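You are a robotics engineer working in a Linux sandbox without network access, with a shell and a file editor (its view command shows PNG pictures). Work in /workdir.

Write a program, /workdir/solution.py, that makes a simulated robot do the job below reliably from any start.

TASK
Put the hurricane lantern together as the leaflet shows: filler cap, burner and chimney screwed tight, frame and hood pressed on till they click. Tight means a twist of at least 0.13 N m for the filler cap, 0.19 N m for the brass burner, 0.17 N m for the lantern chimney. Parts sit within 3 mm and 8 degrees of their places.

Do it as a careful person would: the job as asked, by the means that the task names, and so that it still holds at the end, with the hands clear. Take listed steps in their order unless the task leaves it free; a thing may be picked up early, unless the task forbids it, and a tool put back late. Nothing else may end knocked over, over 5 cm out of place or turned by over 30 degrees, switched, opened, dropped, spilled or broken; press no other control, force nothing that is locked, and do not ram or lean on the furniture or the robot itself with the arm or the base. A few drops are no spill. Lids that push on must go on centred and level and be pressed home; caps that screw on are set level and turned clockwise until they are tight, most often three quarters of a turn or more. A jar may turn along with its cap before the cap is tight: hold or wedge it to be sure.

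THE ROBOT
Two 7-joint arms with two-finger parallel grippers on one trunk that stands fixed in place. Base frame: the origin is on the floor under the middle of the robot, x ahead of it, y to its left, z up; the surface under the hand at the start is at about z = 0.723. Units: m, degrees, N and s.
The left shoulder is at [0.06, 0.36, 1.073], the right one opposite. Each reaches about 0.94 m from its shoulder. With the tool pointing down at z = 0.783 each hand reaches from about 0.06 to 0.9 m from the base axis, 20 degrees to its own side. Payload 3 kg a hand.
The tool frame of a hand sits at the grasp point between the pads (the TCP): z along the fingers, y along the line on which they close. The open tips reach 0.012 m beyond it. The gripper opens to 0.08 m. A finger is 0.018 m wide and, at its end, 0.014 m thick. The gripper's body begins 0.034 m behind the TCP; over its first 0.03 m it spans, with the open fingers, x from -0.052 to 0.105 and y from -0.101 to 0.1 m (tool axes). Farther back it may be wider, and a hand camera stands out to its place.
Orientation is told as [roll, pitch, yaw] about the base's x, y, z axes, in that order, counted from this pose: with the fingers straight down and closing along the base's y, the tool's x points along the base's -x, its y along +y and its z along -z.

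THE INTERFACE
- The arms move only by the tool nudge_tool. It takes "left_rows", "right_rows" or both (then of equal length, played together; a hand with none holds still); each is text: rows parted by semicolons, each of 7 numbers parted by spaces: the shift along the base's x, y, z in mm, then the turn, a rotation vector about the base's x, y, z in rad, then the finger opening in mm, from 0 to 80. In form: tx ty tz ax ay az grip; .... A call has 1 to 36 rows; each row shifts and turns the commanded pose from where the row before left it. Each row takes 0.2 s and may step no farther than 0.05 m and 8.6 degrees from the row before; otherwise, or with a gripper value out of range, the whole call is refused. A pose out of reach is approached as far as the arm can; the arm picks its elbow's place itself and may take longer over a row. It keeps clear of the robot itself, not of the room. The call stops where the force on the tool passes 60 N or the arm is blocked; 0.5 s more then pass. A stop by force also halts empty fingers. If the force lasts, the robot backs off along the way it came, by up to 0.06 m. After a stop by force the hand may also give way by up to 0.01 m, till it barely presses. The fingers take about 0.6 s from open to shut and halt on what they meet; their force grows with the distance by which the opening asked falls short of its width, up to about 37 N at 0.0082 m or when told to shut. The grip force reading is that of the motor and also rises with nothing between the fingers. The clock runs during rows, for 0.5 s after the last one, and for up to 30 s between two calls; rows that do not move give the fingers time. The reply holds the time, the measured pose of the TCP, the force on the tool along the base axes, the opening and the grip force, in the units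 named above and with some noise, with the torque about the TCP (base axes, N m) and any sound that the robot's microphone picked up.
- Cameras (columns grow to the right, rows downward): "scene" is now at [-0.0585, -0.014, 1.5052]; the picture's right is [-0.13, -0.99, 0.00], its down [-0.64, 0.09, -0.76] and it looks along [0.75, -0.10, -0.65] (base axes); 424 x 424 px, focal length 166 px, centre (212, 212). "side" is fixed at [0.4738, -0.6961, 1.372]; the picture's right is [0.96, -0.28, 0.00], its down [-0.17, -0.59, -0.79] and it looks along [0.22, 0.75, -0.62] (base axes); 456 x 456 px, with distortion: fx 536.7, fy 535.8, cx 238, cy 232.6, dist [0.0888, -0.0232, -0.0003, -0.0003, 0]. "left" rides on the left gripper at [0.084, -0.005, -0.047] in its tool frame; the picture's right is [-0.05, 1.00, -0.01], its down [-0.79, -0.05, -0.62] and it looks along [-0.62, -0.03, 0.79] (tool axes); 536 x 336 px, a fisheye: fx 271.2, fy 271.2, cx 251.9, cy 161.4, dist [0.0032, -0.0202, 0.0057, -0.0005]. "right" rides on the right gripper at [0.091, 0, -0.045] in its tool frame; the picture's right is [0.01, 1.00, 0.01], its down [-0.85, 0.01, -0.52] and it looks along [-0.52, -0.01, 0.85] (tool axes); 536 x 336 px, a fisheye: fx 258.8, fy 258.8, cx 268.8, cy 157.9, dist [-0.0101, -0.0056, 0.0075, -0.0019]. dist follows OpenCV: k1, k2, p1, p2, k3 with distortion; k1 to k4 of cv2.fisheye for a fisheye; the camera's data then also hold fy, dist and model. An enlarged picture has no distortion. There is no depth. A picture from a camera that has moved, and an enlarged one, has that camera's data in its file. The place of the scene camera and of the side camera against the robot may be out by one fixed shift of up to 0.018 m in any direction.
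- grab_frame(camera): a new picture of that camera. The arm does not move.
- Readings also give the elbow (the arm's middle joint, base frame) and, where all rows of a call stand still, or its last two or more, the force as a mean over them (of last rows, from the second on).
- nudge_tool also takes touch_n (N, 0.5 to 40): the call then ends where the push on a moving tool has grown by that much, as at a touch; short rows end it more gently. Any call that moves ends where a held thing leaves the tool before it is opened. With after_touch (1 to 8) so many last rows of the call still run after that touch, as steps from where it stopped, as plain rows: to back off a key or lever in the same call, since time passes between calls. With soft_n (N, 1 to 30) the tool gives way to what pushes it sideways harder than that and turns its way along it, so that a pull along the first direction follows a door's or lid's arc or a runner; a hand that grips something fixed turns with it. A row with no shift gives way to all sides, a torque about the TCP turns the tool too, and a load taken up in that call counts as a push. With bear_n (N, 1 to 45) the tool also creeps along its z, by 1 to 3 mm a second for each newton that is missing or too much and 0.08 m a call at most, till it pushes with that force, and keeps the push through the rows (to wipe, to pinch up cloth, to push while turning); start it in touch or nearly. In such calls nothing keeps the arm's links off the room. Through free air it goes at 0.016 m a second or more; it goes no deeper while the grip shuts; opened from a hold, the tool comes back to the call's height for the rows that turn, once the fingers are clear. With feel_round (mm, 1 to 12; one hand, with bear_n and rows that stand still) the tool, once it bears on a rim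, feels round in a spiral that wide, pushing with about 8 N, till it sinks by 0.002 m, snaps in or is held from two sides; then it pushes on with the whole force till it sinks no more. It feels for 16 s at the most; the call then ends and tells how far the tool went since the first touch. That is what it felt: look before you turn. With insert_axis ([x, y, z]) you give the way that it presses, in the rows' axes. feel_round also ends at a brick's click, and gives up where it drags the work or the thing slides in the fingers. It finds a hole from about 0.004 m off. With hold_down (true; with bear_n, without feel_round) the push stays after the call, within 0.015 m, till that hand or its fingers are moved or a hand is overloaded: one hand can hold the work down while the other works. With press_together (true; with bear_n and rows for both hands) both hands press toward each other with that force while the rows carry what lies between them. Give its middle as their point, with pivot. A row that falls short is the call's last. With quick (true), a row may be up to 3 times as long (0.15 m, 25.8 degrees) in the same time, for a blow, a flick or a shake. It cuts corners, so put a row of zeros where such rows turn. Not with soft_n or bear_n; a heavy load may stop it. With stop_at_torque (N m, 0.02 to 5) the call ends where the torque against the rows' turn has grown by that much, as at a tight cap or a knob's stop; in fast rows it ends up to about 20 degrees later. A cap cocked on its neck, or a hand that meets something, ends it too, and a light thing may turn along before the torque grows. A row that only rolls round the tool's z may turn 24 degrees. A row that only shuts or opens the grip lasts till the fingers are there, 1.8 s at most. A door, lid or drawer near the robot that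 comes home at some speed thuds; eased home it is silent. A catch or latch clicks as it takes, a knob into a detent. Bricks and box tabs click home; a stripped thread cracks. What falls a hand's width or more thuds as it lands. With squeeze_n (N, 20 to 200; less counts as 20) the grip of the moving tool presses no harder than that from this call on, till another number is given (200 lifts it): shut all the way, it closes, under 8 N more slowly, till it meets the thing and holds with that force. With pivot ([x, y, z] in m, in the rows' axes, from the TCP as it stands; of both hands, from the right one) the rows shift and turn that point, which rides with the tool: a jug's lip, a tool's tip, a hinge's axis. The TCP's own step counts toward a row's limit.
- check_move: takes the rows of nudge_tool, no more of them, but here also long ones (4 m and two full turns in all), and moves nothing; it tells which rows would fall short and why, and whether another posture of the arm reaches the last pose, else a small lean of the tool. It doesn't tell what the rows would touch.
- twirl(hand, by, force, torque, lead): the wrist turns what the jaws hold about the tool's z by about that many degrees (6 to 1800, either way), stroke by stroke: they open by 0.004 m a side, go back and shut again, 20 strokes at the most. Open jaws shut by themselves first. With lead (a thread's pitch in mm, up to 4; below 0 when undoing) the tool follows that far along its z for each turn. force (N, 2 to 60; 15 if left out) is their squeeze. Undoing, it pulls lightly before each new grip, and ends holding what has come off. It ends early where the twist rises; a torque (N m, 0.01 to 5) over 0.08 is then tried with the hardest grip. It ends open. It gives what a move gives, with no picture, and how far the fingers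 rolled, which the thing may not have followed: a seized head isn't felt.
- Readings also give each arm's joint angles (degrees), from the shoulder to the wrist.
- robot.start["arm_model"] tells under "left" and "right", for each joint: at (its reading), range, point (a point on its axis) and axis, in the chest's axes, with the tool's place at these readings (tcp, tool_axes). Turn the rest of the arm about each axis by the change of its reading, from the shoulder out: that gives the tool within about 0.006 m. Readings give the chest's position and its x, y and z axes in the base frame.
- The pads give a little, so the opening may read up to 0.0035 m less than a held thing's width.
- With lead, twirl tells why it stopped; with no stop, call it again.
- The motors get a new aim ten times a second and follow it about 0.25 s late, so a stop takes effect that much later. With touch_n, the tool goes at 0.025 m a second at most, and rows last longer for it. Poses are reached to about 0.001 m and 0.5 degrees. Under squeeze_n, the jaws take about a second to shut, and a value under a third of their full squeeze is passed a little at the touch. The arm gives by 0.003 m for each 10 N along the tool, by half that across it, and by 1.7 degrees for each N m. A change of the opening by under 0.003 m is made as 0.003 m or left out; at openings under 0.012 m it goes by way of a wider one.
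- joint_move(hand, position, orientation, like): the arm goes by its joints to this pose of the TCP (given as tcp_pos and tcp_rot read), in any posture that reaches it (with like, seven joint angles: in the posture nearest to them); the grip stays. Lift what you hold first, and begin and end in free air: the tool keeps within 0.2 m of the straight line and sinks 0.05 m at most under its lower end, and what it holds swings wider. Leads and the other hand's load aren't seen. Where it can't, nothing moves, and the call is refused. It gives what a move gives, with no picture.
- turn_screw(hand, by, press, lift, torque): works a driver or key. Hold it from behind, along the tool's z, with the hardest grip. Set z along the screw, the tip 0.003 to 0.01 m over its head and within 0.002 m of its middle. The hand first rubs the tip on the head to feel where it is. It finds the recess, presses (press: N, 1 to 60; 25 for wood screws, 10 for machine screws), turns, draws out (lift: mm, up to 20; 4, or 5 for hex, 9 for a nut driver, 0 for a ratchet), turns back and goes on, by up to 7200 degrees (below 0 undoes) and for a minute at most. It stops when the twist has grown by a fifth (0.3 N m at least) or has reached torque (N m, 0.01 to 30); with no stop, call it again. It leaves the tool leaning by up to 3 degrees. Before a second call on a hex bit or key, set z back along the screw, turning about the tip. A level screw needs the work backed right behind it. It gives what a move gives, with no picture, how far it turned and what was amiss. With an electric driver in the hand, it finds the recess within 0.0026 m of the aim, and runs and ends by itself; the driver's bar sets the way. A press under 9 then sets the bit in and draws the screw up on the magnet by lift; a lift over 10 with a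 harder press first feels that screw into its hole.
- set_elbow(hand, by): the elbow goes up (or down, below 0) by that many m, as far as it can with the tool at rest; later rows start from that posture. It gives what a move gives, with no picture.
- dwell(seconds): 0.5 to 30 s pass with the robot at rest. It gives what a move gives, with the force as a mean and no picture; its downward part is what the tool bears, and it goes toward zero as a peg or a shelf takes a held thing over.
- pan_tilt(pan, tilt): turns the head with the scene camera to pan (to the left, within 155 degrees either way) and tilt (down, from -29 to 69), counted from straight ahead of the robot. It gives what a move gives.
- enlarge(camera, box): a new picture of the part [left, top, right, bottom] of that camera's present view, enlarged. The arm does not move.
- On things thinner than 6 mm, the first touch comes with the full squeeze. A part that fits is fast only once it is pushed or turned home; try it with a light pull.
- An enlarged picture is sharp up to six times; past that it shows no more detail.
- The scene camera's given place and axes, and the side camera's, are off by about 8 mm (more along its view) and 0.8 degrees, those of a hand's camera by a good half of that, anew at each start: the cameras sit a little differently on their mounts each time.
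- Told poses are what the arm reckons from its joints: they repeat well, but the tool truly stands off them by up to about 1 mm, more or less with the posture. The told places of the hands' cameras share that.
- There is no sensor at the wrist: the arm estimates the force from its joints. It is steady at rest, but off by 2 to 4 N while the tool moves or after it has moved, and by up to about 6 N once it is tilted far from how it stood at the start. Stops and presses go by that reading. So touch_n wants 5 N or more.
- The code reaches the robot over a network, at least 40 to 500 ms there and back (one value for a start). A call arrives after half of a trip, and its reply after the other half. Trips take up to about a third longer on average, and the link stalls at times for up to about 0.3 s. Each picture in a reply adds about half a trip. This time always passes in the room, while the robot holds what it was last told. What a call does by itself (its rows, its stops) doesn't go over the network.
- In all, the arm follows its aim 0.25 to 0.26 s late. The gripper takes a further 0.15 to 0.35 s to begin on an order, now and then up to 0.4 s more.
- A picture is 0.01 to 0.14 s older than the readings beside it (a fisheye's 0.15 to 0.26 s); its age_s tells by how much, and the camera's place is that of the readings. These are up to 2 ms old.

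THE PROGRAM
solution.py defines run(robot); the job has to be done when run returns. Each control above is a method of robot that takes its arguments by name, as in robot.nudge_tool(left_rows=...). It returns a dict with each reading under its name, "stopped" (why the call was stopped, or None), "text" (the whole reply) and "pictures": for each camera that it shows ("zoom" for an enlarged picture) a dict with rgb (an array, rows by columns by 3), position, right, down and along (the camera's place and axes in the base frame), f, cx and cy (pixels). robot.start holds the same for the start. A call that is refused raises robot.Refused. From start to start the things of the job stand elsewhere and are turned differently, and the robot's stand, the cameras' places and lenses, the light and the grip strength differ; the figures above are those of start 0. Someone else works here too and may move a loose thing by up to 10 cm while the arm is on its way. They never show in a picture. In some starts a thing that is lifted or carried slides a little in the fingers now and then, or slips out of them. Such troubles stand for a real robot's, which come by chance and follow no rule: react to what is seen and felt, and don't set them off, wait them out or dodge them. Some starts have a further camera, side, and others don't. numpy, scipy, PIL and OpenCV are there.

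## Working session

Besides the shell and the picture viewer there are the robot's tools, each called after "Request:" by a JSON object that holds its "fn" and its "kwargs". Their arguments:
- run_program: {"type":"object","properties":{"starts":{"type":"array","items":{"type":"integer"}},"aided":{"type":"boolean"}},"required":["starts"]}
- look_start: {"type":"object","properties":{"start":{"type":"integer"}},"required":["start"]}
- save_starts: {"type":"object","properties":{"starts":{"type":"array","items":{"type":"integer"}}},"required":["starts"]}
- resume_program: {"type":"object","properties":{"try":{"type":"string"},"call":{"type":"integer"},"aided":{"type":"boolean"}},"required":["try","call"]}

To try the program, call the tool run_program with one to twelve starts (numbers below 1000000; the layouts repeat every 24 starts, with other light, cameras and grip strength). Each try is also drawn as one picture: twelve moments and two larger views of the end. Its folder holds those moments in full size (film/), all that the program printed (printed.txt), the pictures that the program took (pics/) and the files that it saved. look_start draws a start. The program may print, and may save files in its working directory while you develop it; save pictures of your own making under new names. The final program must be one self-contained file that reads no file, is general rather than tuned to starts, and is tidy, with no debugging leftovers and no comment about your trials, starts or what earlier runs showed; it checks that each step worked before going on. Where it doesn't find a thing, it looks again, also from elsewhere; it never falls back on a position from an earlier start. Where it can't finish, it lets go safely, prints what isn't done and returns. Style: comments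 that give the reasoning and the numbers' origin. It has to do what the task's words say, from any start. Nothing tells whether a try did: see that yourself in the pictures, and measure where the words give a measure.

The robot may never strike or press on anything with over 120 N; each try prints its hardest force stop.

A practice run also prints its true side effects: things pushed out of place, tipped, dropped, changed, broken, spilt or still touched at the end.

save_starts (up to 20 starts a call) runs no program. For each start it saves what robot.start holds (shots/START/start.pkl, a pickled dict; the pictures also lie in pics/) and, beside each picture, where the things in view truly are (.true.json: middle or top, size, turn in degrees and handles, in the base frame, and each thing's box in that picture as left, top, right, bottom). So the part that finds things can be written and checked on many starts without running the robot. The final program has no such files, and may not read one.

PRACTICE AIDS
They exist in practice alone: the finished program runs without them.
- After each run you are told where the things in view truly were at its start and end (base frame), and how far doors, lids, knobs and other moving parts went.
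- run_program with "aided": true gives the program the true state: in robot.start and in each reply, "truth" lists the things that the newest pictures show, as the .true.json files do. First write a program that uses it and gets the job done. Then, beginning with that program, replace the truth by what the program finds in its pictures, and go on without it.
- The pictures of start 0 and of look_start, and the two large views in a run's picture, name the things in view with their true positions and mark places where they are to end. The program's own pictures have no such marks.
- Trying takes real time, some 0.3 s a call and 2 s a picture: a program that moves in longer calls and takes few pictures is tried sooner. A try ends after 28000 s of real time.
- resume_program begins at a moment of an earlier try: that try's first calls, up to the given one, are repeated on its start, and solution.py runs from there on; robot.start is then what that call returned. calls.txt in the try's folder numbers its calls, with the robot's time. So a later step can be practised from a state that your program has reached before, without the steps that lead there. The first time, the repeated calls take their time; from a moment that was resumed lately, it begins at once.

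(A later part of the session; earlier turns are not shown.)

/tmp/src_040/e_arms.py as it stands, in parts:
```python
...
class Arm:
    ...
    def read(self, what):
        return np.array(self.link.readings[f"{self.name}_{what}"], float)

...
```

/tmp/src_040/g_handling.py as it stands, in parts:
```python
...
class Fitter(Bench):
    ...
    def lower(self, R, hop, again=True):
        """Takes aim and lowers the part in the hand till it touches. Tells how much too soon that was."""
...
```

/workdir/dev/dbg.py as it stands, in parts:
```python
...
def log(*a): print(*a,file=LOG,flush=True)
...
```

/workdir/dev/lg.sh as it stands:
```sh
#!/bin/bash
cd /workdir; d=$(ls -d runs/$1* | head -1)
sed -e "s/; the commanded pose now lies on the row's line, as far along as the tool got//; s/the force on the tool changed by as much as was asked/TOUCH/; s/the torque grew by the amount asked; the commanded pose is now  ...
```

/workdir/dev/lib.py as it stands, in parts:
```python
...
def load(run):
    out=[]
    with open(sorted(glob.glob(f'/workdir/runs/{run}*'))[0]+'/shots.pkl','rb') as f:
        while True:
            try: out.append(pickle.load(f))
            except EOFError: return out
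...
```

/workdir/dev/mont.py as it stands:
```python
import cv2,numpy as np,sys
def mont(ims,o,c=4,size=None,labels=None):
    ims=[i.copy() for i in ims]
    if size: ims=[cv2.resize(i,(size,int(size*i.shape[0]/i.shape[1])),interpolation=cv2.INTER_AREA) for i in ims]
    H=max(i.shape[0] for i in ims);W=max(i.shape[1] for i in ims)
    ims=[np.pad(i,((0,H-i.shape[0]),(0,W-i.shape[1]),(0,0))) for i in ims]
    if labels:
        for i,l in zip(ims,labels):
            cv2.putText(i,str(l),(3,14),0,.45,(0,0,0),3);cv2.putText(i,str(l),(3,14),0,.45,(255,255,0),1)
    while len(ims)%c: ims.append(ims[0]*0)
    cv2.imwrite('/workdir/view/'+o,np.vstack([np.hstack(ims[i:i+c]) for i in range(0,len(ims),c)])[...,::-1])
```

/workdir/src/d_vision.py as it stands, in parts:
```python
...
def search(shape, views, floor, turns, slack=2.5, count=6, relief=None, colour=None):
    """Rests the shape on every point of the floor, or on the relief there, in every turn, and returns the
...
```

```bash
cd /workdir; cat src/c_parts.py
```

```text
# --------------------------------------------------------------------------------------
# The lantern's parts, measured in close-ups of a lantern whose tank is 118 mm across.
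# All parts of one lantern share one scale, which is measured on the tank.
# --------------------------------------------------------------------------------------

SOCKET_X = 48.9  # the frame's two sockets lie on the tank's x axis,
FILLER_Y = -41.2  # the filler neck on its y axis
COLLAR = 95.6  # over the frame's feet, where its collar begins that goes over the globe
BOARD_THICKNESS = 6.5
TIP = 12.0  # the fingertips reach so far beyond the TCP


def bore(radius, depth):
    """The start of a profile whose foot is hollow."""
    return [(0, depth, 0), (radius, depth, 0), (radius, 0, 1)]


def frame_leg(side):
    path = [(SOCKET_X, 14.5), (SOCKET_X, 23.1), (55.5, 38.2), (55.5, 84.1), (45.0, 103.0), (30.0, 103.4)]
    pin = Lathe("blue", [(0, 0, 0), (3.5, 0, 1), (4.3, 1.2, 0), (4.3, 14.5, 0)], Pose(side * SOCKET_X * X))
    return [pin] + tube("blue", 4.7, [(side * x, 0, z) for x, z in path])


SHAPES = {
    "tank": Shape([
        Lathe("blue", [(0, 0, 0), (59.6, 0, 1), (59.6, 2, 0), (57.4, 6, 0), (57.4, 28.9, 0), (58.9, 29.7, 1),
                       (57.0, 31.9, 1), (0, 31.9, 0)]),
        Lathe("brass", [(9.7, 31.9, 1), (9.7, 43.9, 1), (6.7, 43.9, 1), (6.7, 31.9, 0)]),
        Lathe("brass", [(6.3, 31.9, 1), (6.3, 39.5, 0), (5.5, 40.7, 0), (4.6, 40.7, 1), (0, 40.7, 0)],
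              Pose(FILLER_Y * Y)),
        *(Lathe("blue", [(7.7, 31.9, 1), (7.7, 45.8, 1), (4.9, 45.6, 1), (4.9, 31.9, 0)], Pose(side * SOCKET_X * X))
          for side in (1, -1))], is_round=False),
    "cap": Shape([Lathe("brass", [*bore(7.4, 9), (10.9, 0, 1), (10.9, 11.4, 0), (9.8, 14.1, 1), (0, 14.1, 0)])]),
    "burner": Shape([Lathe("brass", [*bore(10.7, 12), (16.5, 0, 1), (16.4, 17.8, 1), (7.4, 18.3, 1), (7.4, 30.0, 1),
                                     (4.3, 29.7, 1), (4.3, 15, 0)])]),
    "wick": Shape([
        Lathe("steel", [(0, 0, 0), (3.0, 0, 0), (3.7, 2, 0), (3.7, 35.2, 0)]),
        Lathe("brass", [(3.7, 35.2, 0), (6.4, 35.2, 1), (6.4, 45.9, 1), (3.4, 45.9, 1)]),
        Lathe("dark", [(3.4, 45.9, 0), (3.4, 50.0, 0), (2.3, 51.6, 0), (0, 51.6, 0)])]),
    "cone": Shape([Lathe("steel", [*bore(18.4, 30), (23.9, 0, 1), (23.9, 24.6, 1), (19.7, 24.6, 1), (19.7, 31.8, 0),
                                   (17.7, 40.8, 0), (11.0, 48.6, 1), (8.5, 48.6, 1)]),
                   Lathe("dark", [(8.5, 48.6, 0), (0, 48.6, 0)])]),
    "plate": Shape([Lathe("blue", [(20.3, 0, 1), (41.4, 0, 1), (41.4, 8.6, 1), (39.6, 8.6, 1), (39.6, 2.4, 1),
                                   (25.0, 2.4, 1), (25.0, 8.6, 1), (23.1, 8.6, 1), (23.1, 2.4, 1), (20.3, 2.4, 1),
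                                   (20.3, 0, 0)])]),
    "globe": Shape([Lathe("clear", [(28.7, 0, 1), (28.7, 6.5, 0), (32.3, 15.0, 0), (33.9, 21.7, 0), (34.7, 28.0, 0),
                                    (33.0, 40.8, 0), (24.7, 64.0, 0), (24.7, 72.4, 1), (22.2, 72.4, 1)])]),
    "guard": Shape([ring("steel", 36.6, 38.7, 0, 2.2), ring("steel", 36.6, 38.7, 45.3, 47.5)]),
    "frame": Shape([
        Lathe("blue", [(26.0, COLLAR, 1), (29.3, COLLAR, 1), (29.3, 108.8, 1), (18.1, 108.8, 0)]),
        Lathe("brass", [(18.1, 108.8, 1), (18.1, 116.3, 1), (15.0, 116.3, 1), (15.0, 103.8, 0)]),
        *frame_leg(1), *frame_leg(-1)], is_round=False),
    "chimney": Shape([Lathe("blue", [*bore(19.1, 20), (23.3, 0, 1), (23.3, 21.9, 0), (22.2, 24.6, 1), (6.6, 24.7, 1)]),
                      Lathe("steel", [(6.6, 24.7, 0), (6.6, 30.6, 0), (5.6, 32.2, 1), (0, 32.2, 0)])]),
    "hood": Shape([Lathe("blue", [*bore(7.0, 8), (27.7, 0, 1), (27.7, 3.8, 1), (10.1, 14.3, 0), (4.7, 14.3, 1)]),
                   Lathe("brass", [(4.7, 14.3, 0), (4.7, 21.0, 0), (9.5, 21.0, 1), (9.5, 26.7, 0), (7.4, 28.7, 0),
                                   (0, 28.7, 0)])]),
}


class Grip:
    """Where the fingers hold a part by its top end: how far down the pads may come over its foot, how wide
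    it is there, and how far that is from its axis (the plate and the guard are wider than the jaws open).
    short: how much sooner than with its highest grip the fingers then meet what it goes on
    spare: how much wider than it the jaws open
    feel:  how much deeper the fingers go, to feel for what it stands on
    shy:   how much less far across it they come, to keep off what it lies on
    """
    LEANS = (0, 10, 20, 30, 40, 50, 60, 72, 85, -15, -30, -45, -60, -72)
    PIVOT = Y  # the tool's axis that lies square to the part's

    def __init__(self, scale, height, width, off_axis=0.0, short=0.0, spare=15, feel=0, shy=0, leans=None):
        self.height, self.width, self.off_axis, self.short = scale * np.array([height, width, off_axis, short])
        self.opening, self.feel, self.shy, self.leans = min(self.width + spare, 80), feel, shy, leans or self.LEANS

    def grasp(self, azimuth, lean):
        """The tool's pose in the part's own axes. The more the fingers lean, the nearer the pads'
        low corner comes to the line of contact, so that the pads still cover it."""
        R = tool_axes(azimuth, lean)
        ahead = about(Z, azimuth) @ X * (1 if lean >= 0 else -1)
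        corner = self.height * Z + ahead * (np.interp(abs(lean), [0, 20, 45, 90], [-9, -3, 0, 4.5]) - self.shy)
        return Pose(corner - R @ [9 if lean >= 0 else -9, -self.off_axis, TIP], R)


class BodyGrip(Grip):
    """For a fallen part, from its side or its foot: its thickest place lies 6 mm inside the fingertips."""
    LEANS = (*range(-170, -60, 10), *range(70, 190, 10))

    def grasp(self, azimuth, lean):
        R = tool_axes(azimuth, lean)
        return Pose(self.height * Z - R @ [0, -self.off_axis, TIP - 6 + self.shy], R)


class EndGrip(Grip):
    """For a fallen part, from end to end. The fingertips come as near to its axis as off_axis."""
    LEANS, PIVOT = (90, -90), X

    def grasp(self, azimuth, lean):
        R = about(Z, azimuth) @ about(X, lean) @ DOWN
        return Pose(self.height * Z - R @ [0, 0, TIP + self.off_axis], R)


def levelled(pose):
    """A round part's pose with its x axis level, so that one of its grasps is level too."""
    return Pose(pose.p, about(Z, heading(pose.axis) + 90) @ about(X, pose.tilt) if pose.tilt > 0.1 else np.eye(3))


class Part(Thing):
    """A part and how it is handled.
    heights: of its foot over the tank's foot as it meets its mate, as far as the hand can lower
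             it, and at home
    grips:   to put it on with, the better one first; spare_grips are for picking it up after a fall
    rests:   the tilts at which its outline lets it lie steady
    twist:   what the task calls tight (N m); turn_grip is the grip for that
    """

    def __init__(self, scale, name, heights, grips, spare_grips=(), rests=(0,), twist=0, turn_grip=None, clicks=False):
        super().__init__(SHAPES[name].scaled(scale))
        self.name, self.rests, self.twist, self.clicks = name, rests, twist, clicks
        self.entry, self.lowered, home = scale * np.array(heights)
        # How much short of lowered it stops on a rim; the frame's collar meets the globe's last of all.
        self.snag = 2.6 if name == "frame" else min(self.entry - self.lowered, 8)
        self.seat = Pose([0, scale * FILLER_Y * (name == "cap"), home])
        self.grips, self.spare_grips, self.turn_grip = grips, spare_grips, turn_grip or grips[0]
        self.off_axis = grips[0].off_axis > 0
        self.azimuths = np.array([90, 270]) if name == "frame" else np.arange(0, 360, 15)
        self.squeeze = 20 if name == "globe" else 200  # the gentlest grip for glass
        # The share of its edges that shows in a good picture: less of glass and of thin wire.
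        self.clarity = {"globe": 0.35, "guard": 0.5, "plate": 0.55}.get(name, 0.65)
        self.handled = False  # it has been in the hand
        self.mistaken = []  # where something else was taken for it

    @property
    def fallen(self):
        """It could stand, but does not."""
        return self.rests[0] == 0 and self.pose.tilt > 40

    @property
    def usable_grips(self):
        """From above, no finger gets into a ring that has fallen on its side."""
        if self.pose.tilt < 40:
            return self.grips
        return [*self.spare_grips, *([] if self.off_axis else self.grips)]

    def rest_from(self, tilt):
        """The rest that it topples to. Its balance is a guess, so this errs toward the worse; but the guard is squat."""
        return min(self.rests, key=lambda rest: abs(rest - tilt - (-5 if self.name == "guard" else 14)))

    def settled(self, pose, ground):
        R = about(unit(np.cross(Z, pose.axis)), self.rest_from(pose.tilt) - pose.tilt) @ pose.R
        settled = Pose([*pose(self.shape.middle)[:2], ground] + self.shape.rest(R), R)
        return levelled(settled) if self.shape.is_round else settled

    def flipped(self, pose):
        return pose.turned(about(pose.R[:, 0], 180), pose(self.shape.middle))


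def make_parts(scale):
    """In the leaflet's order."""
    part, grip = (functools.partial(kind, scale) for kind in (Part, Grip))
    body, ends = (functools.partial(kind, scale, spare=9) for kind in (BodyGrip, EndGrip))
    return [
        part("tank", (0, 0, 0), [grip(33.9, 19.4)]),
        part("cap", (40.7, 35.5, 32.0), [grip(6.0, 21.8)], [body(3.5, 21.8, shy=2), ends(7.0, 14.1, -4.0)],
             (0, 88, 180), twist=0.13),
        part("burner", (43.9, 38.2, 32.4), [grip(19.8, 14.8)], [body(8.0, 33.0), ends(15.0, 30.0, -10.0)],
             (0, 90, 128, 180), twist=0.19, turn_grip=grip(8.0, 33.0)),
        part("wick", (62.4, 27.2, 27.2),
             [grip(37.2, 12.8), grip(27.0, 12.8, short=6.0, spare=9, shy=6.5, leans=(45, 55, -45, -55)),
              grip(22.0, 12.8, short=17.2)],
             [body(40.5, 12.8, shy=2.8), body(10.0, 7.4, shy=4.1), ends(25.8, 51.6, -2.0)], (86,)),
        part("cone", (79.0, 32.0, 32.0), [grip(16.0, 47.8)], [body(12.0, 47.8)], (0, 92, 180)),
        # The plate's hole leaves a finger little room, and only 2 mm of its rims stand over its stand's peg.
        part("plate", (80.6, 76.5, 56.6),
             [grip(6.3, 18.3, 32.2, spare=10, feel=4, leans=(0,)), grip(3.6, 18.3, 32.2, short=2.7, spare=10)],
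             [body(-2.0, 22.0, 30.3, shy=2)], (0, 180)),
        part("globe", (65.2, 59.3, 59.3), [grip(65.0, 49.4)], [body(28.0, 69.4, shy=2)], (0, 103, 180)),
        part("guard", (131.7, 93.0, 59.3), [grip(41.0, 3.3, 37.7)], [ends(23.8, 47.5, 29.0)], (0, 90)),
        part("frame", (45.8, 33.3, 32.0), [grip(110.0, 36.2)],
             [body(65.0, 9.4, 55.5, leans=(80, 95, 110, 125, -80, -95, -110, -125))], (74, 180), clicks=True),
        part("chimney", (148.3, 145.5, 141.0), [grip(12.0, 46.6)], [body(9.0, 46.6)], (0, 90, 155, 180), twist=0.17),
        part("hood", (173.2, 167.2, 165.8), [grip(18.0, 19.0)], [body(1.9, 55.4)], (0, 128, 180), clicks=True),
    ]


def make_board(scale):
    """The felt board's wooden rim, and the stands that are fixed on it."""
    corners = np.array([(1, 1, 0), (1, -1, 0), (-1, -1, 0), (-1, 1, 0), (1, 1, 0)])
    lines = [corners[k:k + 2] * half for k in range(4) for half in ((138, 333, 0), (132, 327, 0))]
    stands = [ring("wood", 1, radius, 0, height, Pose([x, y, 0]))
              for x, y, radius, height in ((-80, 257, 7, 37), (-78, -160, 9, 16), (-78, -258, 9, 16), (49, 267, 27, 14))]
    return Shape([Lines(scale * np.array(lines))], is_round=False), Shape(stands).scaled(scale)
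```

```bash
cd /workdir; awk '/CHECKPOINT plate/{f=1} f{print} /CHECKPOINT guard/{exit}' runs/040_start104/log.txt | grep -E "<< |TROUBLE|#[0-9]+ lower.*touch|fit lower" | cut -c1-215 | sed 's/"stopped in row.*//' | head -70; cat dev/hops.sh
```

```text
<< plan left lean 0 cost 0.8 w19  from tilt 0 T:plate [829, 359, 737] y-120 t0 z[733, 741]
 fit lower tank [697.6  74.  721. ] d [-0.3  0.1  0.4] tilt 0.0 yaw -85.4 sup 0.48 err[-0.4 -0.  -0. ] t0
  #441 lower t884/1.8 {'touch_n': 6} l [715.1 103. 819.9] [ 0. 0.6 -25.9] F[ 0.3 -0.1 0.4] Mz0.14 w19.0 
<< inspect plate high home off [-0.7  0.6  0.1] tilt 0.1 T:tank [698, 74, 745] y-86 t0 z[721, 769] | T:plate [698, 74, 785] y-149 t0 z[780, 789]
<< plan right lean 0 cost 0.0 w51  from tilt 0 T:globe [705, -198, 758] y-87 t0 z[721, 796]
 fit lower tank [697.1  73.7 720.5] d [-0.  -0.3 -0.2] tilt 0.0 yaw -86.3 sup 0.51 err[-0.9 -0.3 -0.5] t0
  #470 lower t945/3.9 {'touch_n': 6} r [696.9 74.4 867.2] [ 0.1 0.3 33.5] F[-0.4 -0.1 -0.9] Mz-0.08 w50.6 [
 fit lower tank [697.   73.6 720.6] d [-0.1 -0.   0.2] tilt 0.0 yaw -86.3 sup 0.51 err[-1.  -0.4 -0.4] t0
  #475 lower t950/2.7 {'touch_n': 6} r [697.2 74.1 868. ] [ 0.3 -0.4 33.5] F[-0.2 -1.6 -0.2] Mz-0.18 w50.6 [
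 fit lower tank [697.1  73.8 720.5] d [ 0.1  0.1 -0.2] tilt 0.0 yaw -86.3 sup 0.51 err[-0.9 -0.2 -0.5] t0
  #480 lower t956/3.4 {'touch_n': 6} r [696.1 73.9 867.5] [-0.2 -1.1 33.5] F[ 0.3 -0.6 0.4] Mz-0.2 w50.6 [
 fit lower tank [697.1  74.  720.5] d [-0.   0.2  0. ] tilt 0.0 yaw -86.3 sup 0.51 err[-0.9 -0.  -0.5] t0
  #485 lower t962/4.5 {'touch_n': 6} r [697.2 74.7 867.3] [-0.2 -1.1 33.5] F[-0.6 0.2 -0.2] Mz-0.09 w50.6 [
 fit lower tank [697.1  73.8 720.4] d [-0.1 -0.2 -0.1] tilt 0.0 yaw -86.3 sup 0.50 err[-0.9 -0.2 -0.6] t0
  #490 lower t967/3.6 {'touch_n': 6} r [695.9 74.1 867. ] [ 0.1 -2.1 33.5] F[ 0.4 -0.6 -1.7] Mz-0.06 w50.6 [
 fit lower tank [697.1  73.8 720.3] d [ 0.1 -0.1 -0.1] tilt 0.0 yaw -86.3 sup 0.50 err[-0.9 -0.2 -0.7] t0
  #495 lower t972/3.1 {'touch_n': 6} r [695. 73.9 868.7] [ 0.5 -2.8 33.5] F[-1.8 -0.1 -0.7] Mz0.0 w50.6 [
 fit lower tank [697.2  73.8 720.8] d [0.  0.1 0.4] tilt 0.0 yaw -86.3 sup 0.49 err[-0.8 -0.2 -0.2] t0
  #500 lower t978/3.6 {'touch_n': 6} r [695.3 72.9 867.1] [-0.7 -4. 33.6] F[-0.6 0.7 -0.3] Mz-0.17 w50.6 [
 fit lower tank [697.1  73.6 720.5] d [-0.1 -0.2 -0.2] tilt 0.0 yaw -86.3 sup 0.50 err[-0.9 -0.4 -0.5] t0
  #505 lower t983/3.7 {'touch_n': 6} r [696.6 74.2 868.4] [-1.1 -4.7 33.6] F[-0.3 -1.2 0.4] Mz-0.15 w50.6 [
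 fit lower tank [697.   73.8 720.4] d [-0.1  0.2 -0.1] tilt 0.0 yaw -86.3 sup 0.50 err[-1.  -0.2 -0.6] t0
  #510 lower t988/3.5 {'touch_n': 6} r [693.9 73.9 868.1] [-0.9 -5. 33.6] F[-1.1 -0.7 1.2] Mz-0.19 w50.6 [
 fit lower tank [696.9  73.6 720.6] d [-0.  -0.2  0.2] tilt 0.0 yaw -86.3 sup 0.50 err[-1.1 -0.4 -0.4] t0
  #515 lower t994/3.8 {'touch_n': 6} r [697.2 75.1 868.1] [-0.9 -5. 33.6] F[-0.7 -0.1 0.6] Mz-0.04 w50.6 [
 fit lower tank [697.2  73.6 720.6] d [ 0.3 -0.  -0. ] tilt 0.0 yaw -86.3 sup 0.50 err[-0.8 -0.4 -0.4] t0
  #520 lower t999/3.2 {'touch_n': 6} r [695. 73. 867.5] [-0.8 -6. 33.6] F[-0.1 -0.7 -0.8] Mz-0.07 w50.6 [
 fit lower tank [696.8  73.9 720.6] d [-0.4  0.3 -0. ] tilt 0.0 yaw -86.3 sup 0.50 err[-1.2 -0.1 -0.4] t0
  #525 lower t1004/3.9 {'touch_n': 6} r [695.1 74.8 868.2] [-1. -5.3 33.6] F[-0.7 0.1 1.1] Mz-0.17 w50.6 [
 fit lower tank [696.8  73.4 720.4] d [-0.  -0.5 -0.2] tilt 0.0 yaw -86.3 sup 0.49 err[-1.2 -0.6 -0.6] t0
  #530 lower t1010/3.7 {'touch_n': 6} r [697.8 72.6 867.8] [-0.5 -5.6 33.6] F[ 0.3 -0.2 0.1] Mz-0.13 w50.6 [
 fit lower tank [697.3  73.8 720.6] d [0.5 0.3 0.2] tilt 0.0 yaw -86.3 sup 0.49 err[-0.7 -0.2 -0.4] t0
  #535 lower t1015/3.4 {'touch_n': 6} r [696.3 75.3 868.3] [-0.8 -5.9 33.6] F[ 0.2 -0.7 1. ] Mz-0.03 w50.6 [
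 fit lower tank [697.   73.6 720.4] d [-0.3 -0.2 -0.1] tilt 0.0 yaw -86.3 sup 0.50 err[-1.  -0.4 -0.6] t0
  #540 lower t1020/3.1 {'touch_n': 6} r [696.3 72.1 868.1] [-0.8 -6. 33.6] F[0.5 0.7 0. ] Mz-0.07 w50.6 [
!! TROUBLE insert it does not go in T:globe [697, 73, 830] y-69 t0 z[793, 868]
<< inspect plate high home off [-1.3  0.1 -0. ] tilt 0.2 T:tank [698, 74, 745] y-86 t0 z[721, 769] | T:plate [697, 74, 785] y-149 t0 z[780, 789]
<< find_parts globe 2 t0/0 | guard 2 t1/0 | frame 2 t71/71 | chimney 1 t0/0 | hood 1 t0/0
<< inspect globe high missing off [   5.7 -271.2  -62.2] tilt 0.3 T:tank [698, 74, 745] y-86 t0 z[721, 769] | T:globe [704, -198, 758] y-87 t0 z[721, 796]
<< plan right lean 0 cost 0.0 w51  from tilt 0 T:globe [704, -198, 758] y-87 t0 z[721, 796]
!! TROUBLE insert stopped in row 15 (right hand): the held thing left the tool; the commanded pose is now the measured one T:globe [736, -96, 754] y155 t103 z[696, 813]
<< inspect plate high home off [0.5 0.9 0. ] tilt 0.5 T:tank [698, 75, 745] y-86 t0 z[721, 769] | T:plate [699, 76, 785] y-150 t0 z[780, 789]
<< find_parts globe 1 t103/103 | guard 1 t1/0 | frame 2 t71/71 | chimney 1 t1/0 | hood 1 t0/0
<< inspect globe high missing off [  91.6 -151.5  -19.8] tilt 102.9 T:tank [698, 75, 745] y-86 t0 z[721, 769] | T:globe [772, -109, 754] y158 t103 z[699, 810]
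<< plan right lean -70 cost 10.1 w72 ASIDE [ 737. -181.  728.] tilt 15 from tilt 103 T:globe [772, -109, 754] y158 t103 z[699, 810]
<< plan right lean 0 cost 0.0 w51  from tilt 0 T:globe [734, -186, 758] y164 t0 z[721, 796]
 fit lower tank [696.9  74.7 720.6] d [-0.1 -0.   0.1] tilt 0.0 yaw -86.6 sup 0.51 err[-1.1 -0.3 -0.4] t0
  #665 lower t1274/6.0 {'touch_n': 6} r [698.6 75. 861.4] [ 0.1 0.1 33.7] F[-1.2 0. 4.2] Mz-0.16 w51.8 
<< inspect globe high home off [ 2.6  0.3 -0.4] tilt 0.2 T:tank [698, 75, 745] y-86 t0 z[721, 769] | T:globe [700, 75, 821] y-177 t0 z[783, 858]
#!/bin/bash
for p in "$@"; do for r in /workdir/runs/$p*; do /workdir/dev/lg.sh $(basename $r); done; done | python3 -c "
import sys,re,collections
D=collections.defaultdict(list);cur=None
for l in sys.stdin:
    if l.startswith('>> insert'): cur=l.split()[2]; D[cur].append(0)
    elif re.match(r' #\d+ lower',l): D[cur][-1]+=.5
for k,v in D.items(): v=[int(x) for x in v if x]; print(k,len(v),'first go',v.count(1),sorted(x for x in v if x>1))"
```

```bash
cd /workdir/dev; cat /tmp/o1; cat lib.py | head -40; cat > t21.py <<'E'
import glob,re,sys,numpy as np
part,mate=sys.argv[1:3]
R=[]
for d in sorted(glob.glob('/workdir/runs/0[2-9][0-9]_*')):
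    try: L=open(d+'/log.txt').read().split('\n')
    except: continue
    hops=None; my=None
    for l in L:
        m=re.search(r'T:%s \[[^\]]*\] y(-?\d+)'%mate,l)
        if m and l.startswith('<< inspect') and hops is None: my=int(m[1])
        if l.startswith('>> insert '+part): hops=0
        elif hops is not None and re.match(r' +#\d+ lower.*touch',l): hops+=1
        elif hops is not None and (l.startswith('<< inspect '+part) or 'TROUBLE' in l):
            m=re.search(r'T:%s \[[^\]]*\] y(-?\d+)'%part,l)
            if m and hops and my is not None: R.append(((int(m[1])-my)%360,hops))
            hops=None
R=np.array(R); print(len(R))
for n in (8,10,12,14,16,18,20,24,32):
    z=np.exp(1j*np.radians(R[:,0]*n)); w=np.log(R[:,1]); w=w-w.mean(); c=(z*w).sum()/np.sqrt((w*w).sum()); print(n,round(abs(c),2),round(np.degrees(np.angle(c))/n,1))
print(R[R[:,1]>1].tolist())
E
python3 t21.py globe plate
```

```text
40:100 19s | 40:101 21s | 40:102 26s | 40:103 18s | 40:104 18s | 40:105 19s | 40:106 19s | 40:107 19s | import glob,sys,pickle,time
sys.path.insert(0,'/workdir/dev')
for _f in sorted(glob.glob('/workdir/src/[a-y]_*.py')): exec(compile(open(_f).read(),_f,'exec'))
from mont import mont
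np.set_printoptions(precision=2,suppress=True,linewidth=170)
def overlay(view,shape,pose,col=(255,0,0),im=None,k=1,sp=None):
    if im is None: im=cv2.resize((255*(view.rgb/255)**.75).astype('uint8'),None,fx=k,fy=k,interpolation=cv2.INTER_CUBIC)
    P,_=shape.edges(pose.local(view.camera.p),sp or max(.8,shape.extent/25)); W=pose(P); W=W[view.shows(W)]
    for u,v in (view.project(W)+.5)*k-.5: cv2.circle(im,(int(round(u*8)),int(round(v*8))),6,col,-1,cv2.LINE_AA,3)
    return im
def load(run):
    out=[]
    with open(sorted(glob.glob(f'/workdir/runs/{run}*'))[0]+'/shots.pkl','rb') as f:
        while True:
            try: out.append(pickle.load(f))
            except EOFError: return out
def mkview(s,mount=None):
    if mount is None: mount=Mount(); mount.error=s['mount'].copy()
    v=View(dict(s,rgb=cv2.imdecode(s['png'],1)),mount,[Box(Pose(p,R),a,b) for p,R,a,b in s['boxes']]); v.s=s; return v
def ckpt(run,name):
    import io,types
    d=sorted(glob.glob(f'/workdir/runs/{run}*'))[0]; n=int(d.split('start')[-1])%24
    robot=types.SimpleNamespace(start=pickle.load(open(f'/workdir/shots/{n}/start.pkl','rb')))
    class U(pickle.Unpickler):
        def persistent_load(s,i): return robot if i=='robot' else robot.start if i=='readings' else globals()[i]
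    return U(open(f'{d}/ck_{name}.pkl','rb')).load()[2]
76
8 0.72 -6.1
10 0.48 1.7
12 1.51 -14.8
14 0.48 10.6
16 1.31 6.5
18 1.93 5.4
20 0.81 -5.4
24 0.92 1.3
32 0.8 -5.6
[[65, 3], [345, 5], [291, 2], [197, 2], [42, 5], [77, 2], [166, 3], [352, 2], [324, 5], [107, 15], [163, 11], [48, 15], [48, 12], [350, 2], [211, 15], [275, 3], [224, 3], [206, 3], [40, 2], [290, 2], [142, 8], [80, 15]]
```

```bash
cd /workdir/dev; cat >> t21.py <<'E'
for n in (12,16,18):
    P=360/n; print(n,[(R[(R[:,0]%P>=a)&(R[:,0]%P<a+P/6),1].tolist()) for a in np.arange(6)*P/6])
E
python3 t21.py globe plate | tail -3 | tr -d ','; cat hopz.sh | head -20; ./hopz.sh 036 037 038 040 | grep -i globe | cut -c1-220 | head -20
```

```text
12 [[1 1 1 1 15 1 1 1 1] [3 1 1 1 1 3 1 1] [5 1 11 3 2 1] [5 1 2 2 3 1 1 1 1 1 1 1 15 15 12 1 1 1 1 1] [2 1 1 2 5 1 1 1 1 1 1 1 2 1 1 1 1 2 8 1 15] [1 1 1 1 1 1 1 3 1 1 1 1]]
16 [[1 1 1 1 15 12 1 3 1 1 1] [1 1 1 1 11 1 3 1 8] [5 2 3 1 5 1 1 1 1 1 15 1 1] [1 2 1 1 2 1 1 1 1 1 15] [1 1 2 1 1 1 15 1 1 1 1 2 1 1 1] [3 2 5 1 1 1 1 1 1 1 1 1 1 3 1 2 1]]
18 [[1 1 5 1 1 1 11 1 2 1 8 15] [3 5 1 1 3 1 1 5 1 3 3 1 1] [1 1 1 15 15 12 1 1 1 1] [2 1 2 1 1 1 1 1 2 1 1 15 1 1 2 1 1 1] [1 1 1 1 1 3 1 1] [2 1 2 1 1 1 1 1 1 1 1 1 1 1 1]]
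#!/bin/bash
for p in "$@"; do for r in /workdir/runs/$p*; do echo "RUN $(basename $r)"; /workdir/dev/lg.sh $(basename $r); done; done | python3 -c "
import sys,re
cur=None;Z=[]
def fl():
    if len(Z)>1: print(run,cur,' '.join('%.1f'%(z-min(Z)) for z in Z),rot)
for l in sys.stdin:
    if l.startswith('RUN'): fl(); Z=[]; run=l.split()[1]
    elif l.startswith('>> insert'): fl(); cur=l.split()[2]; Z=[]; k=0
    elif re.match(r' #\d+ lower',l):
        k+=1
        if k%2==0: m=re.search(r' ([lr]) \[(.*?)\] \[(.*?)\]',l); Z.append(float(m[2].split()[2])); rot=l.split()[0]+' '+m[1]+' '+m[3]
fl()"
036_start82 globe 5.9 0.0 #444 r -0.1 -0.1 34.9
037_start88 globe 2.2 0.3 0.8 0.5 0.6 0.2 0.5 0.7 0.5 0.7 0.5 0.2 0.1 0.0 0.1 #506 r 0.8 -37.3 27.5
037_start91 globe 5.6 5.8 0.0 #400 l -0.4 -21.6 -13.7
038_start86 globe 6.2 6.3 0.0 #526 r 0.1 -20.9 33.9
038_start88 globe 6.4 6.8 0.0 #482 l 0.6 -35.5 -22.5
038_start94 globe 4.4 0.0 #485 l 0.2 -9.9 -19.2
040_start100 globe 5.2 0.0 #430 r 0. -20. 31.
040_start101 globe 4.8 6.4 6.0 5.8 4.7 6.1 4.9 0.0 #471 r 1. -13.2 42.1
040_start104 globe 0.2 1.0 0.5 0.3 0.0 1.7 0.1 1.4 1.1 1.1 0.5 1.2 0.8 1.3 1.1 #540 r -0.8 -6. 33.6
```

```bash
cd /workdir/dev; cat > t22.py <<'E'
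from lib import *
S=load('040_start104')
for i,s in enumerate(S):
    if s['part']=='globe' and 'lower' in s['tag'] and 'check' in s['tag']:
        T=s['truth']; print(i,s['call'],s['tag'],{k:(T[k]['centre'],T[k]['tilt']) for k in('globe','plate','cone')})
print(S[i]['truth']['globe'])
E
python3 t22.py; sed -n 1,200p ../src/d_vision.py
```

```text
127 467 check_hold/lower/insert {'globe': ([0.697, 0.075, 0.839], 0), 'plate': ([0.698, 0.074, 0.785], 0), 'cone': ([0.698, 0.074, 0.78], 0)}
129 472 check_hold/lower/insert {'globe': ([0.697, 0.075, 0.831], 1), 'plate': ([0.697, 0.074, 0.785], 0), 'cone': ([0.698, 0.074, 0.78], 0)}
131 477 check_hold/lower/insert {'globe': ([0.698, 0.074, 0.831], 1), 'plate': ([0.697, 0.074, 0.785], 0), 'cone': ([0.698, 0.074, 0.78], 0)}
133 482 check_hold/lower/insert {'globe': ([0.697, 0.075, 0.831], 0), 'plate': ([0.697, 0.074, 0.785], 0), 'cone': ([0.698, 0.074, 0.78], 0)}
135 487 check_hold/lower/insert {'globe': ([0.697, 0.075, 0.831], 1), 'plate': ([0.697, 0.074, 0.785], 0), 'cone': ([0.697, 0.074, 0.78], 0)}
137 492 check_hold/lower/insert {'globe': ([0.697, 0.074, 0.832], 1), 'plate': ([0.697, 0.074, 0.785], 0), 'cone': ([0.697, 0.074, 0.78], 0)}
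139 497 check_hold/lower/insert {'globe': ([0.696, 0.075, 0.83], 1), 'plate': ([0.697, 0.074, 0.785], 0), 'cone': ([0.697, 0.074, 0.78], 0)}
141 502 check_hold/lower/insert {'globe': ([0.696, 0.073, 0.832], 1), 'plate': ([0.697, 0.074, 0.785], 0), 'cone': ([0.697, 0.074, 0.78], 0)}
143 507 check_hold/lower/insert {'globe': ([0.697, 0.074, 0.831], 0), 'plate': ([0.697, 0.074, 0.785], 0), 'cone': ([0.697, 0.074, 0.78], 0)}
145 512 check_hold/lower/insert {'globe': ([0.695, 0.075, 0.83], 0), 'plate': ([0.697, 0.074, 0.785], 0), 'cone': ([0.697, 0.074, 0.78], 0)}
147 517 check_hold/lower/insert {'globe': ([0.698, 0.076, 0.831], 1), 'plate': ([0.697, 0.074, 0.785], 0), 'cone': ([0.697, 0.074, 0.78], 0)}
149 522 check_hold/lower/insert {'globe': ([0.696, 0.074, 0.831], 1), 'plate': ([0.697, 0.074, 0.785], 0), 'cone': ([0.698, 0.074, 0.78], 0)}
151 527 check_hold/lower/insert {'globe': ([0.696, 0.075, 0.83], 0), 'plate': ([0.697, 0.074, 0.785], 0), 'cone': ([0.698, 0.074, 0.78], 0)}
153 532 check_hold/lower/insert {'globe': ([0.698, 0.073, 0.83], 0), 'plate': ([0.697, 0.074, 0.785], 0), 'cone': ([0.698, 0.074, 0.78], 0)}
155 537 check_hold/lower/insert {'globe': ([0.697, 0.076, 0.83], 0), 'plate': ([0.697, 0.074, 0.785], 0), 'cone': ([0.698, 0.074, 0.78], 0)}
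213 662 check_hold/lower/insert {'globe': ([0.699, 0.075, 0.839], 0), 'plate': ([0.699, 0.076, 0.785], 0), 'cone': ([0.699, 0.075, 0.78], 0)}
{'name': 'glass globe', 'centre': [0.693, 0.072, 0.821], 'size': [0.073, 0.073, 0.075], 'yaw': -176.0, 'tilt': 0, 'foot_top_z': [0.783, 0.858]}
# --------------------------------------------------------------------------------------
# Pictures, and the fit of a shape to the edges in them.
# --------------------------------------------------------------------------------------

DIRECTIONS = 8  # the coarse search sorts edges into so many directions
# A fit's steps: how far (mm) an edge of the picture may lie from the shape's and still pull at it.
NARROW = (2.0, 1.2, 0.7, 0.4, 0.25)
WIDE = (4.0, 3.0, *NARROW)
FIXED = 1e-4  # the spread of something that a fit is not to change
COLOURS = ("blue", "brass", "plain", "any")


def ramp(value, low, high):
    return np.clip((value - low) / (high - low), 0, 1)


def chroma(rgb):
    """How much bluer than red, and than green, whatever the brightness."""
    level = np.log(rgb.astype(np.float32) + 15)
    return level[..., 2:] - level[..., :2]


def edge_strength(across, whole, grain):
    """From 0 to 1, for a slope that stands out of the grain and lies mostly across a line."""
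    clear = across ** 2 / (across ** 2 + (2.5 * grain) ** 2)
    bold = 0.6 + 0.4 * across / (across + 0.05)
    return clear * bold * np.square(np.square(np.square(across / (whole + 1e-6))))


class Mount:
    """A camera's own errors: the shift (mm) and turn (mrad) against its told place, and its tint."""

    def __init__(self):
        self.error = np.zeros(6)
        self.tint = np.zeros(2)

    def correct(self, told):
        return told @ Pose(self.error[:3], rot(self.error[3:] / 1000))


class View:
    """An enlarged picture, which is a plain pinhole view. The blockers stand in its way."""

    def __init__(self, picture, mount, blockers=()):
        self.rgb, self.mount, self.blockers = picture["rgb"], mount, blockers
        self.told = camera_pose(picture)
        self.f = picture["f"]
        self.centre = np.array([picture["cx"], picture["cy"]]) - 0.5
        # In the logarithm an edge is as strong in the hand's shadow as in the light.
        level = cv2.GaussianBlur(np.log(self.rgb.astype(np.float32) + 25), (0, 0), 1.0)
        self.slope_x = cv2.Sobel(level, -1, 1, 0, scale=1 / 8)
        self.slope_y = cv2.Sobel(level, -1, 0, 1, scale=1 / 8)
        self.grain = max(0.002, float(np.median(np.sqrt((self.slope_x ** 2 + self.slope_y ** 2).sum(2)))))
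        self.clue_maps = {}

    @property
    def camera(self):
        return self.mount.correct(self.told)

    def project(self, points):
        q = self.camera.local(points)
        return self.centre + self.f * q[..., :2] / np.maximum(q[..., 2:], 1.0)

    def zoom(self, point):
        """Pixels to a mm at this point."""
        return self.f / max(self.camera.local(point)[2], 30.0)

    def shows(self, points):
        """Which points are inside the picture and not behind a blocker."""
        uv = self.project(points)
        seen = ((uv > 3) & (uv < np.array(self.rgb.shape[1::-1]) - 4)).all(-1)
        eye = self.camera.p
        for blocker in self.blockers if seen.any() else ():
            seen[seen] = ~blocker.hides(points[seen], eye)
        return seen

    def past(self, *blockers):
        """The same view, with more things in its way."""
        view = copy.copy(self)
        view.blockers = [*self.blockers, *blockers]
        return view

    def erase(self, thing, faces=True):
        """Wipes out a thing that has been found, or its edges alone, so that it is not taken for another."""
        mask = np.zeros(self.rgb.shape[:2], np.uint8)
        if faces:
            for body in thing.shape.bodies:
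                outline = cv2.convexHull(np.int32(self.project(thing.pose(body.surface(4.0)))))
                cv2.fillConvexPoly(mask, outline, 1)
        else:
            edges = Shape(thing.shape.bodies).edges(thing.pose.local(self.camera.p), 0.7)[0]
            cv2.polylines(mask, np.int32(self.project(thing.pose(edges)))[:, None], True, 1)
        mask = cv2.dilate(mask, np.ones((7, 7))) > 0
        self.slope_x[mask] = self.slope_y[mask] = 0
        for maps in self.clue_maps.values():
            maps[:, mask[::2, ::2]] = maps[:, mask[::2, ::2]] > 0

    def edges_across(self, uv, normals, reach):
        """Offsets (px) and strengths of the edges that cross each normal squarely."""
        steps = np.arange(-reach - 1, reach + 2, dtype=np.float32)
        at = (uv[:, None] + steps[:, None] * normals[:, None]).astype(np.float32)
        sx = cv2.remap(self.slope_x, at, None, cv2.INTER_LINEAR)
        sy = cv2.remap(self.slope_y, at, None, cv2.INTER_LINEAR)
        nx, ny = normals.astype(np.float32).T[:, :, None, None]
        across = np.sqrt(((sx * nx + sy * ny) ** 2).sum(2))
        whole = np.sqrt((sx ** 2 + sy ** 2).sum(2))[:, 1:-1]
        low, mid, high = across[:, :-2], across[:, 1:-1], across[:, 2:]
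        peak = (mid >= low) & (mid > high)
        offsets = steps[1:-1] + peak * 0.5 * (high - low) / np.maximum(2 * mid - low - high, 1e-9)
        return offsets, peak * edge_strength(mid, whole, self.grain)

    def colours(self, rgb, span):
        """How well pixels agree with each of COLOURS. Against the table, the enamel's blue stands 0.25 to 0.6
        over its green and the brass's 0.2 to 0.9 under it, unless it glares. Bare wood may be yellow or glare
        too, but it fills a span (px) that is wider than any brass part."""
        over_red, over_green = np.moveaxis(chroma(rgb) - self.mount.tint, -1, 0)
        blue = ramp(over_green, 0.1, 0.25) * ramp(over_red, 0.2, 0.45)
        wood = cv2.medianBlur(np.uint8(255 * ramp(-over_green, 0, 1)), min(span, 255)) / 255
        brass = np.maximum(ramp(-over_green - wood, 0.12, 0.35), ramp(rgb[..., :2].min(-1).astype(float), 215, 245))
        brass *= ramp(cv2.blur(brass, (span, span)), 0.55, 0.35)
        return [blue, brass, ramp(np.hypot(over_red, over_green), 0.5, 0.25), np.ones(blue.shape)]

    def clues(self, slack):
        """Half-size maps of each edge direction and each colour within slack (px) of a pixel.
        They hold 0 where the picture tells nothing, else 1 to 255."""
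        size = 2 * max(1, round(slack / 2)) + 1
        if size not in self.clue_maps:
            rgb, sx, sy = (cv2.resize(layer, None, fx=0.5, fy=0.5, interpolation=cv2.INTER_AREA)
                           for layer in (self.rgb, self.slope_x, self.slope_y))
            xx, xy, yy = (sx * sx).sum(2), (sx * sy).sum(2), (sy * sy).sum(2)
            disc = cv2.getStructuringElement(cv2.MORPH_ELLIPSE, (size, size))
            layers = []
            for turn in np.pi * np.arange(DIRECTIONS, dtype=np.float32) / DIRECTIONS:
                across = np.sqrt(abs(xx * np.sin(turn) ** 2 - xy * np.sin(2 * turn) + yy * np.cos(turn) ** 2))
                near = cv2.dilate(edge_strength(across, np.sqrt(xx + yy), self.grain), disc)
                layers.append(near - 0.7 * cv2.blur(near, (7 * size, 7 * size)))  # in clutter anything matches
            layers += [cv2.dilate(layer, disc) for layer in self.colours(rgb, 15 * size)]
            v, u = 8 * np.indices(xx[::4, ::4].shape) + 3.5
            rays = np.dstack([u - self.centre[0], v - self.centre[1], np.full(u.shape, self.f)])
            told = cv2.resize(np.uint8(self.shows(self.camera(300 * unit(rays)))), xx.shape[::-1])
            told[[0, -1]] = told[:, [0, -1]] = 0
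            self.clue_maps[size] = ((1 + 254 * np.clip(layers, 0, 1)) * told).astype(np.uint8)
        return self.clue_maps[size]

    def tally(self, spots, offsets, layers, slack):
        """With a pattern of clues set on each spot: how many are borne out, and how many in view."""
        maps = self.clues(slack * self.zoom(spots.mean(0)))
        camera = self.camera
        q, t = camera.local(spots).astype(np.float32), (offsets @ camera.R).astype(np.float32)
        factor = np.float32(self.f / 2) / np.maximum(q[:, 2:] + t[:, 2], 1)
        u, v = (np.clip((q[:, k, None] + t[:, k]) * factor + np.float32(self.centre[k] / 2 + 0.25),
                        0, maps.shape[2 - k] - 1).astype(np.int32) for k in (0, 1))
        found = maps.take((np.int32(layers) * maps.shape[1] + v) * maps.shape[2] + u)
        return np.array([found.sum(1) / 255, np.count_nonzero(found, 1)])

    def tally_edges(self, shape, spots, R, slack):
        pose = Pose(spots.mean(0), R)
        points, tangents = shape.edges(pose.local(self.camera.p), shape.extent / 7)
        du, dv = (self.project(pose(points + tangents)) - self.project(pose(points))).T
        return self.tally(spots, points @ R.T, np.rint(np.arctan2(dv, du) / np.pi * DIRECTIONS) % DIRECTIONS, slack)


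def camera_pose(picture):
    axes = np.c_[picture["right"], picture["down"], picture["along"]]
    return Pose(1000 * np.asarray(picture["position"]), rot(rotvec(axes)))


class Match:
    """The edge points of a shape in one view, with the picture's edges near each."""

    def __init__(self, view, shape, pose, scale, reach):
        self.view = view
        points, tangents = shape.edges(pose.local(view.camera.p) / scale, max(0.7, shape.extent / 35))
        world = pose(scale * points)
        uv = view.project(world)
        run = view.project(world + tangents @ pose.R.T) - uv
        self.zoom = view.zoom(pose(scale * shape.middle))
        keep = view.shows(world) & (np.linalg.norm(run, axis=1) > 0.2 * self.zoom)
        self.points, self.uv = points[keep], uv[keep]
        self.normals = unit(run[keep, ::-1] * [1, -1])
        if keep.any():
            self.offsets, self.strengths = view.edges_across(self.uv, self.normals, int(reach * self.zoom) + 3)

    def misses(self, pose, scale, blur, aside=0):
        """For each point: how far off its likely edge it is (px), and how sure that edge is."""
        now = ((self.view.project(pose(scale * self.points)) - self.uv) * self.normals).sum(1)
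        miss = now[:, None] + aside * self.zoom - self.offsets
        weight = self.strengths * np.exp(-0.5 * (miss / max(blur * self.zoom, 0.8)) ** 2)
        total = weight.sum(1) + 1e-9
        return (weight * miss).sum(1) / total, total / (total + 0.15), weight.max(1)


class Fit:
    """A shape's pose, with the share of its edges that the pictures bear out, and how many
    edge points that is beyond the 0.3 that chance gives."""

    def __init__(self, pose, scale, borne_out):
        self.pose, self.scale = pose, scale
        self.support, self.evidence = float(np.mean(borne_out)), float(np.sum(borne_out - 0.3))
```

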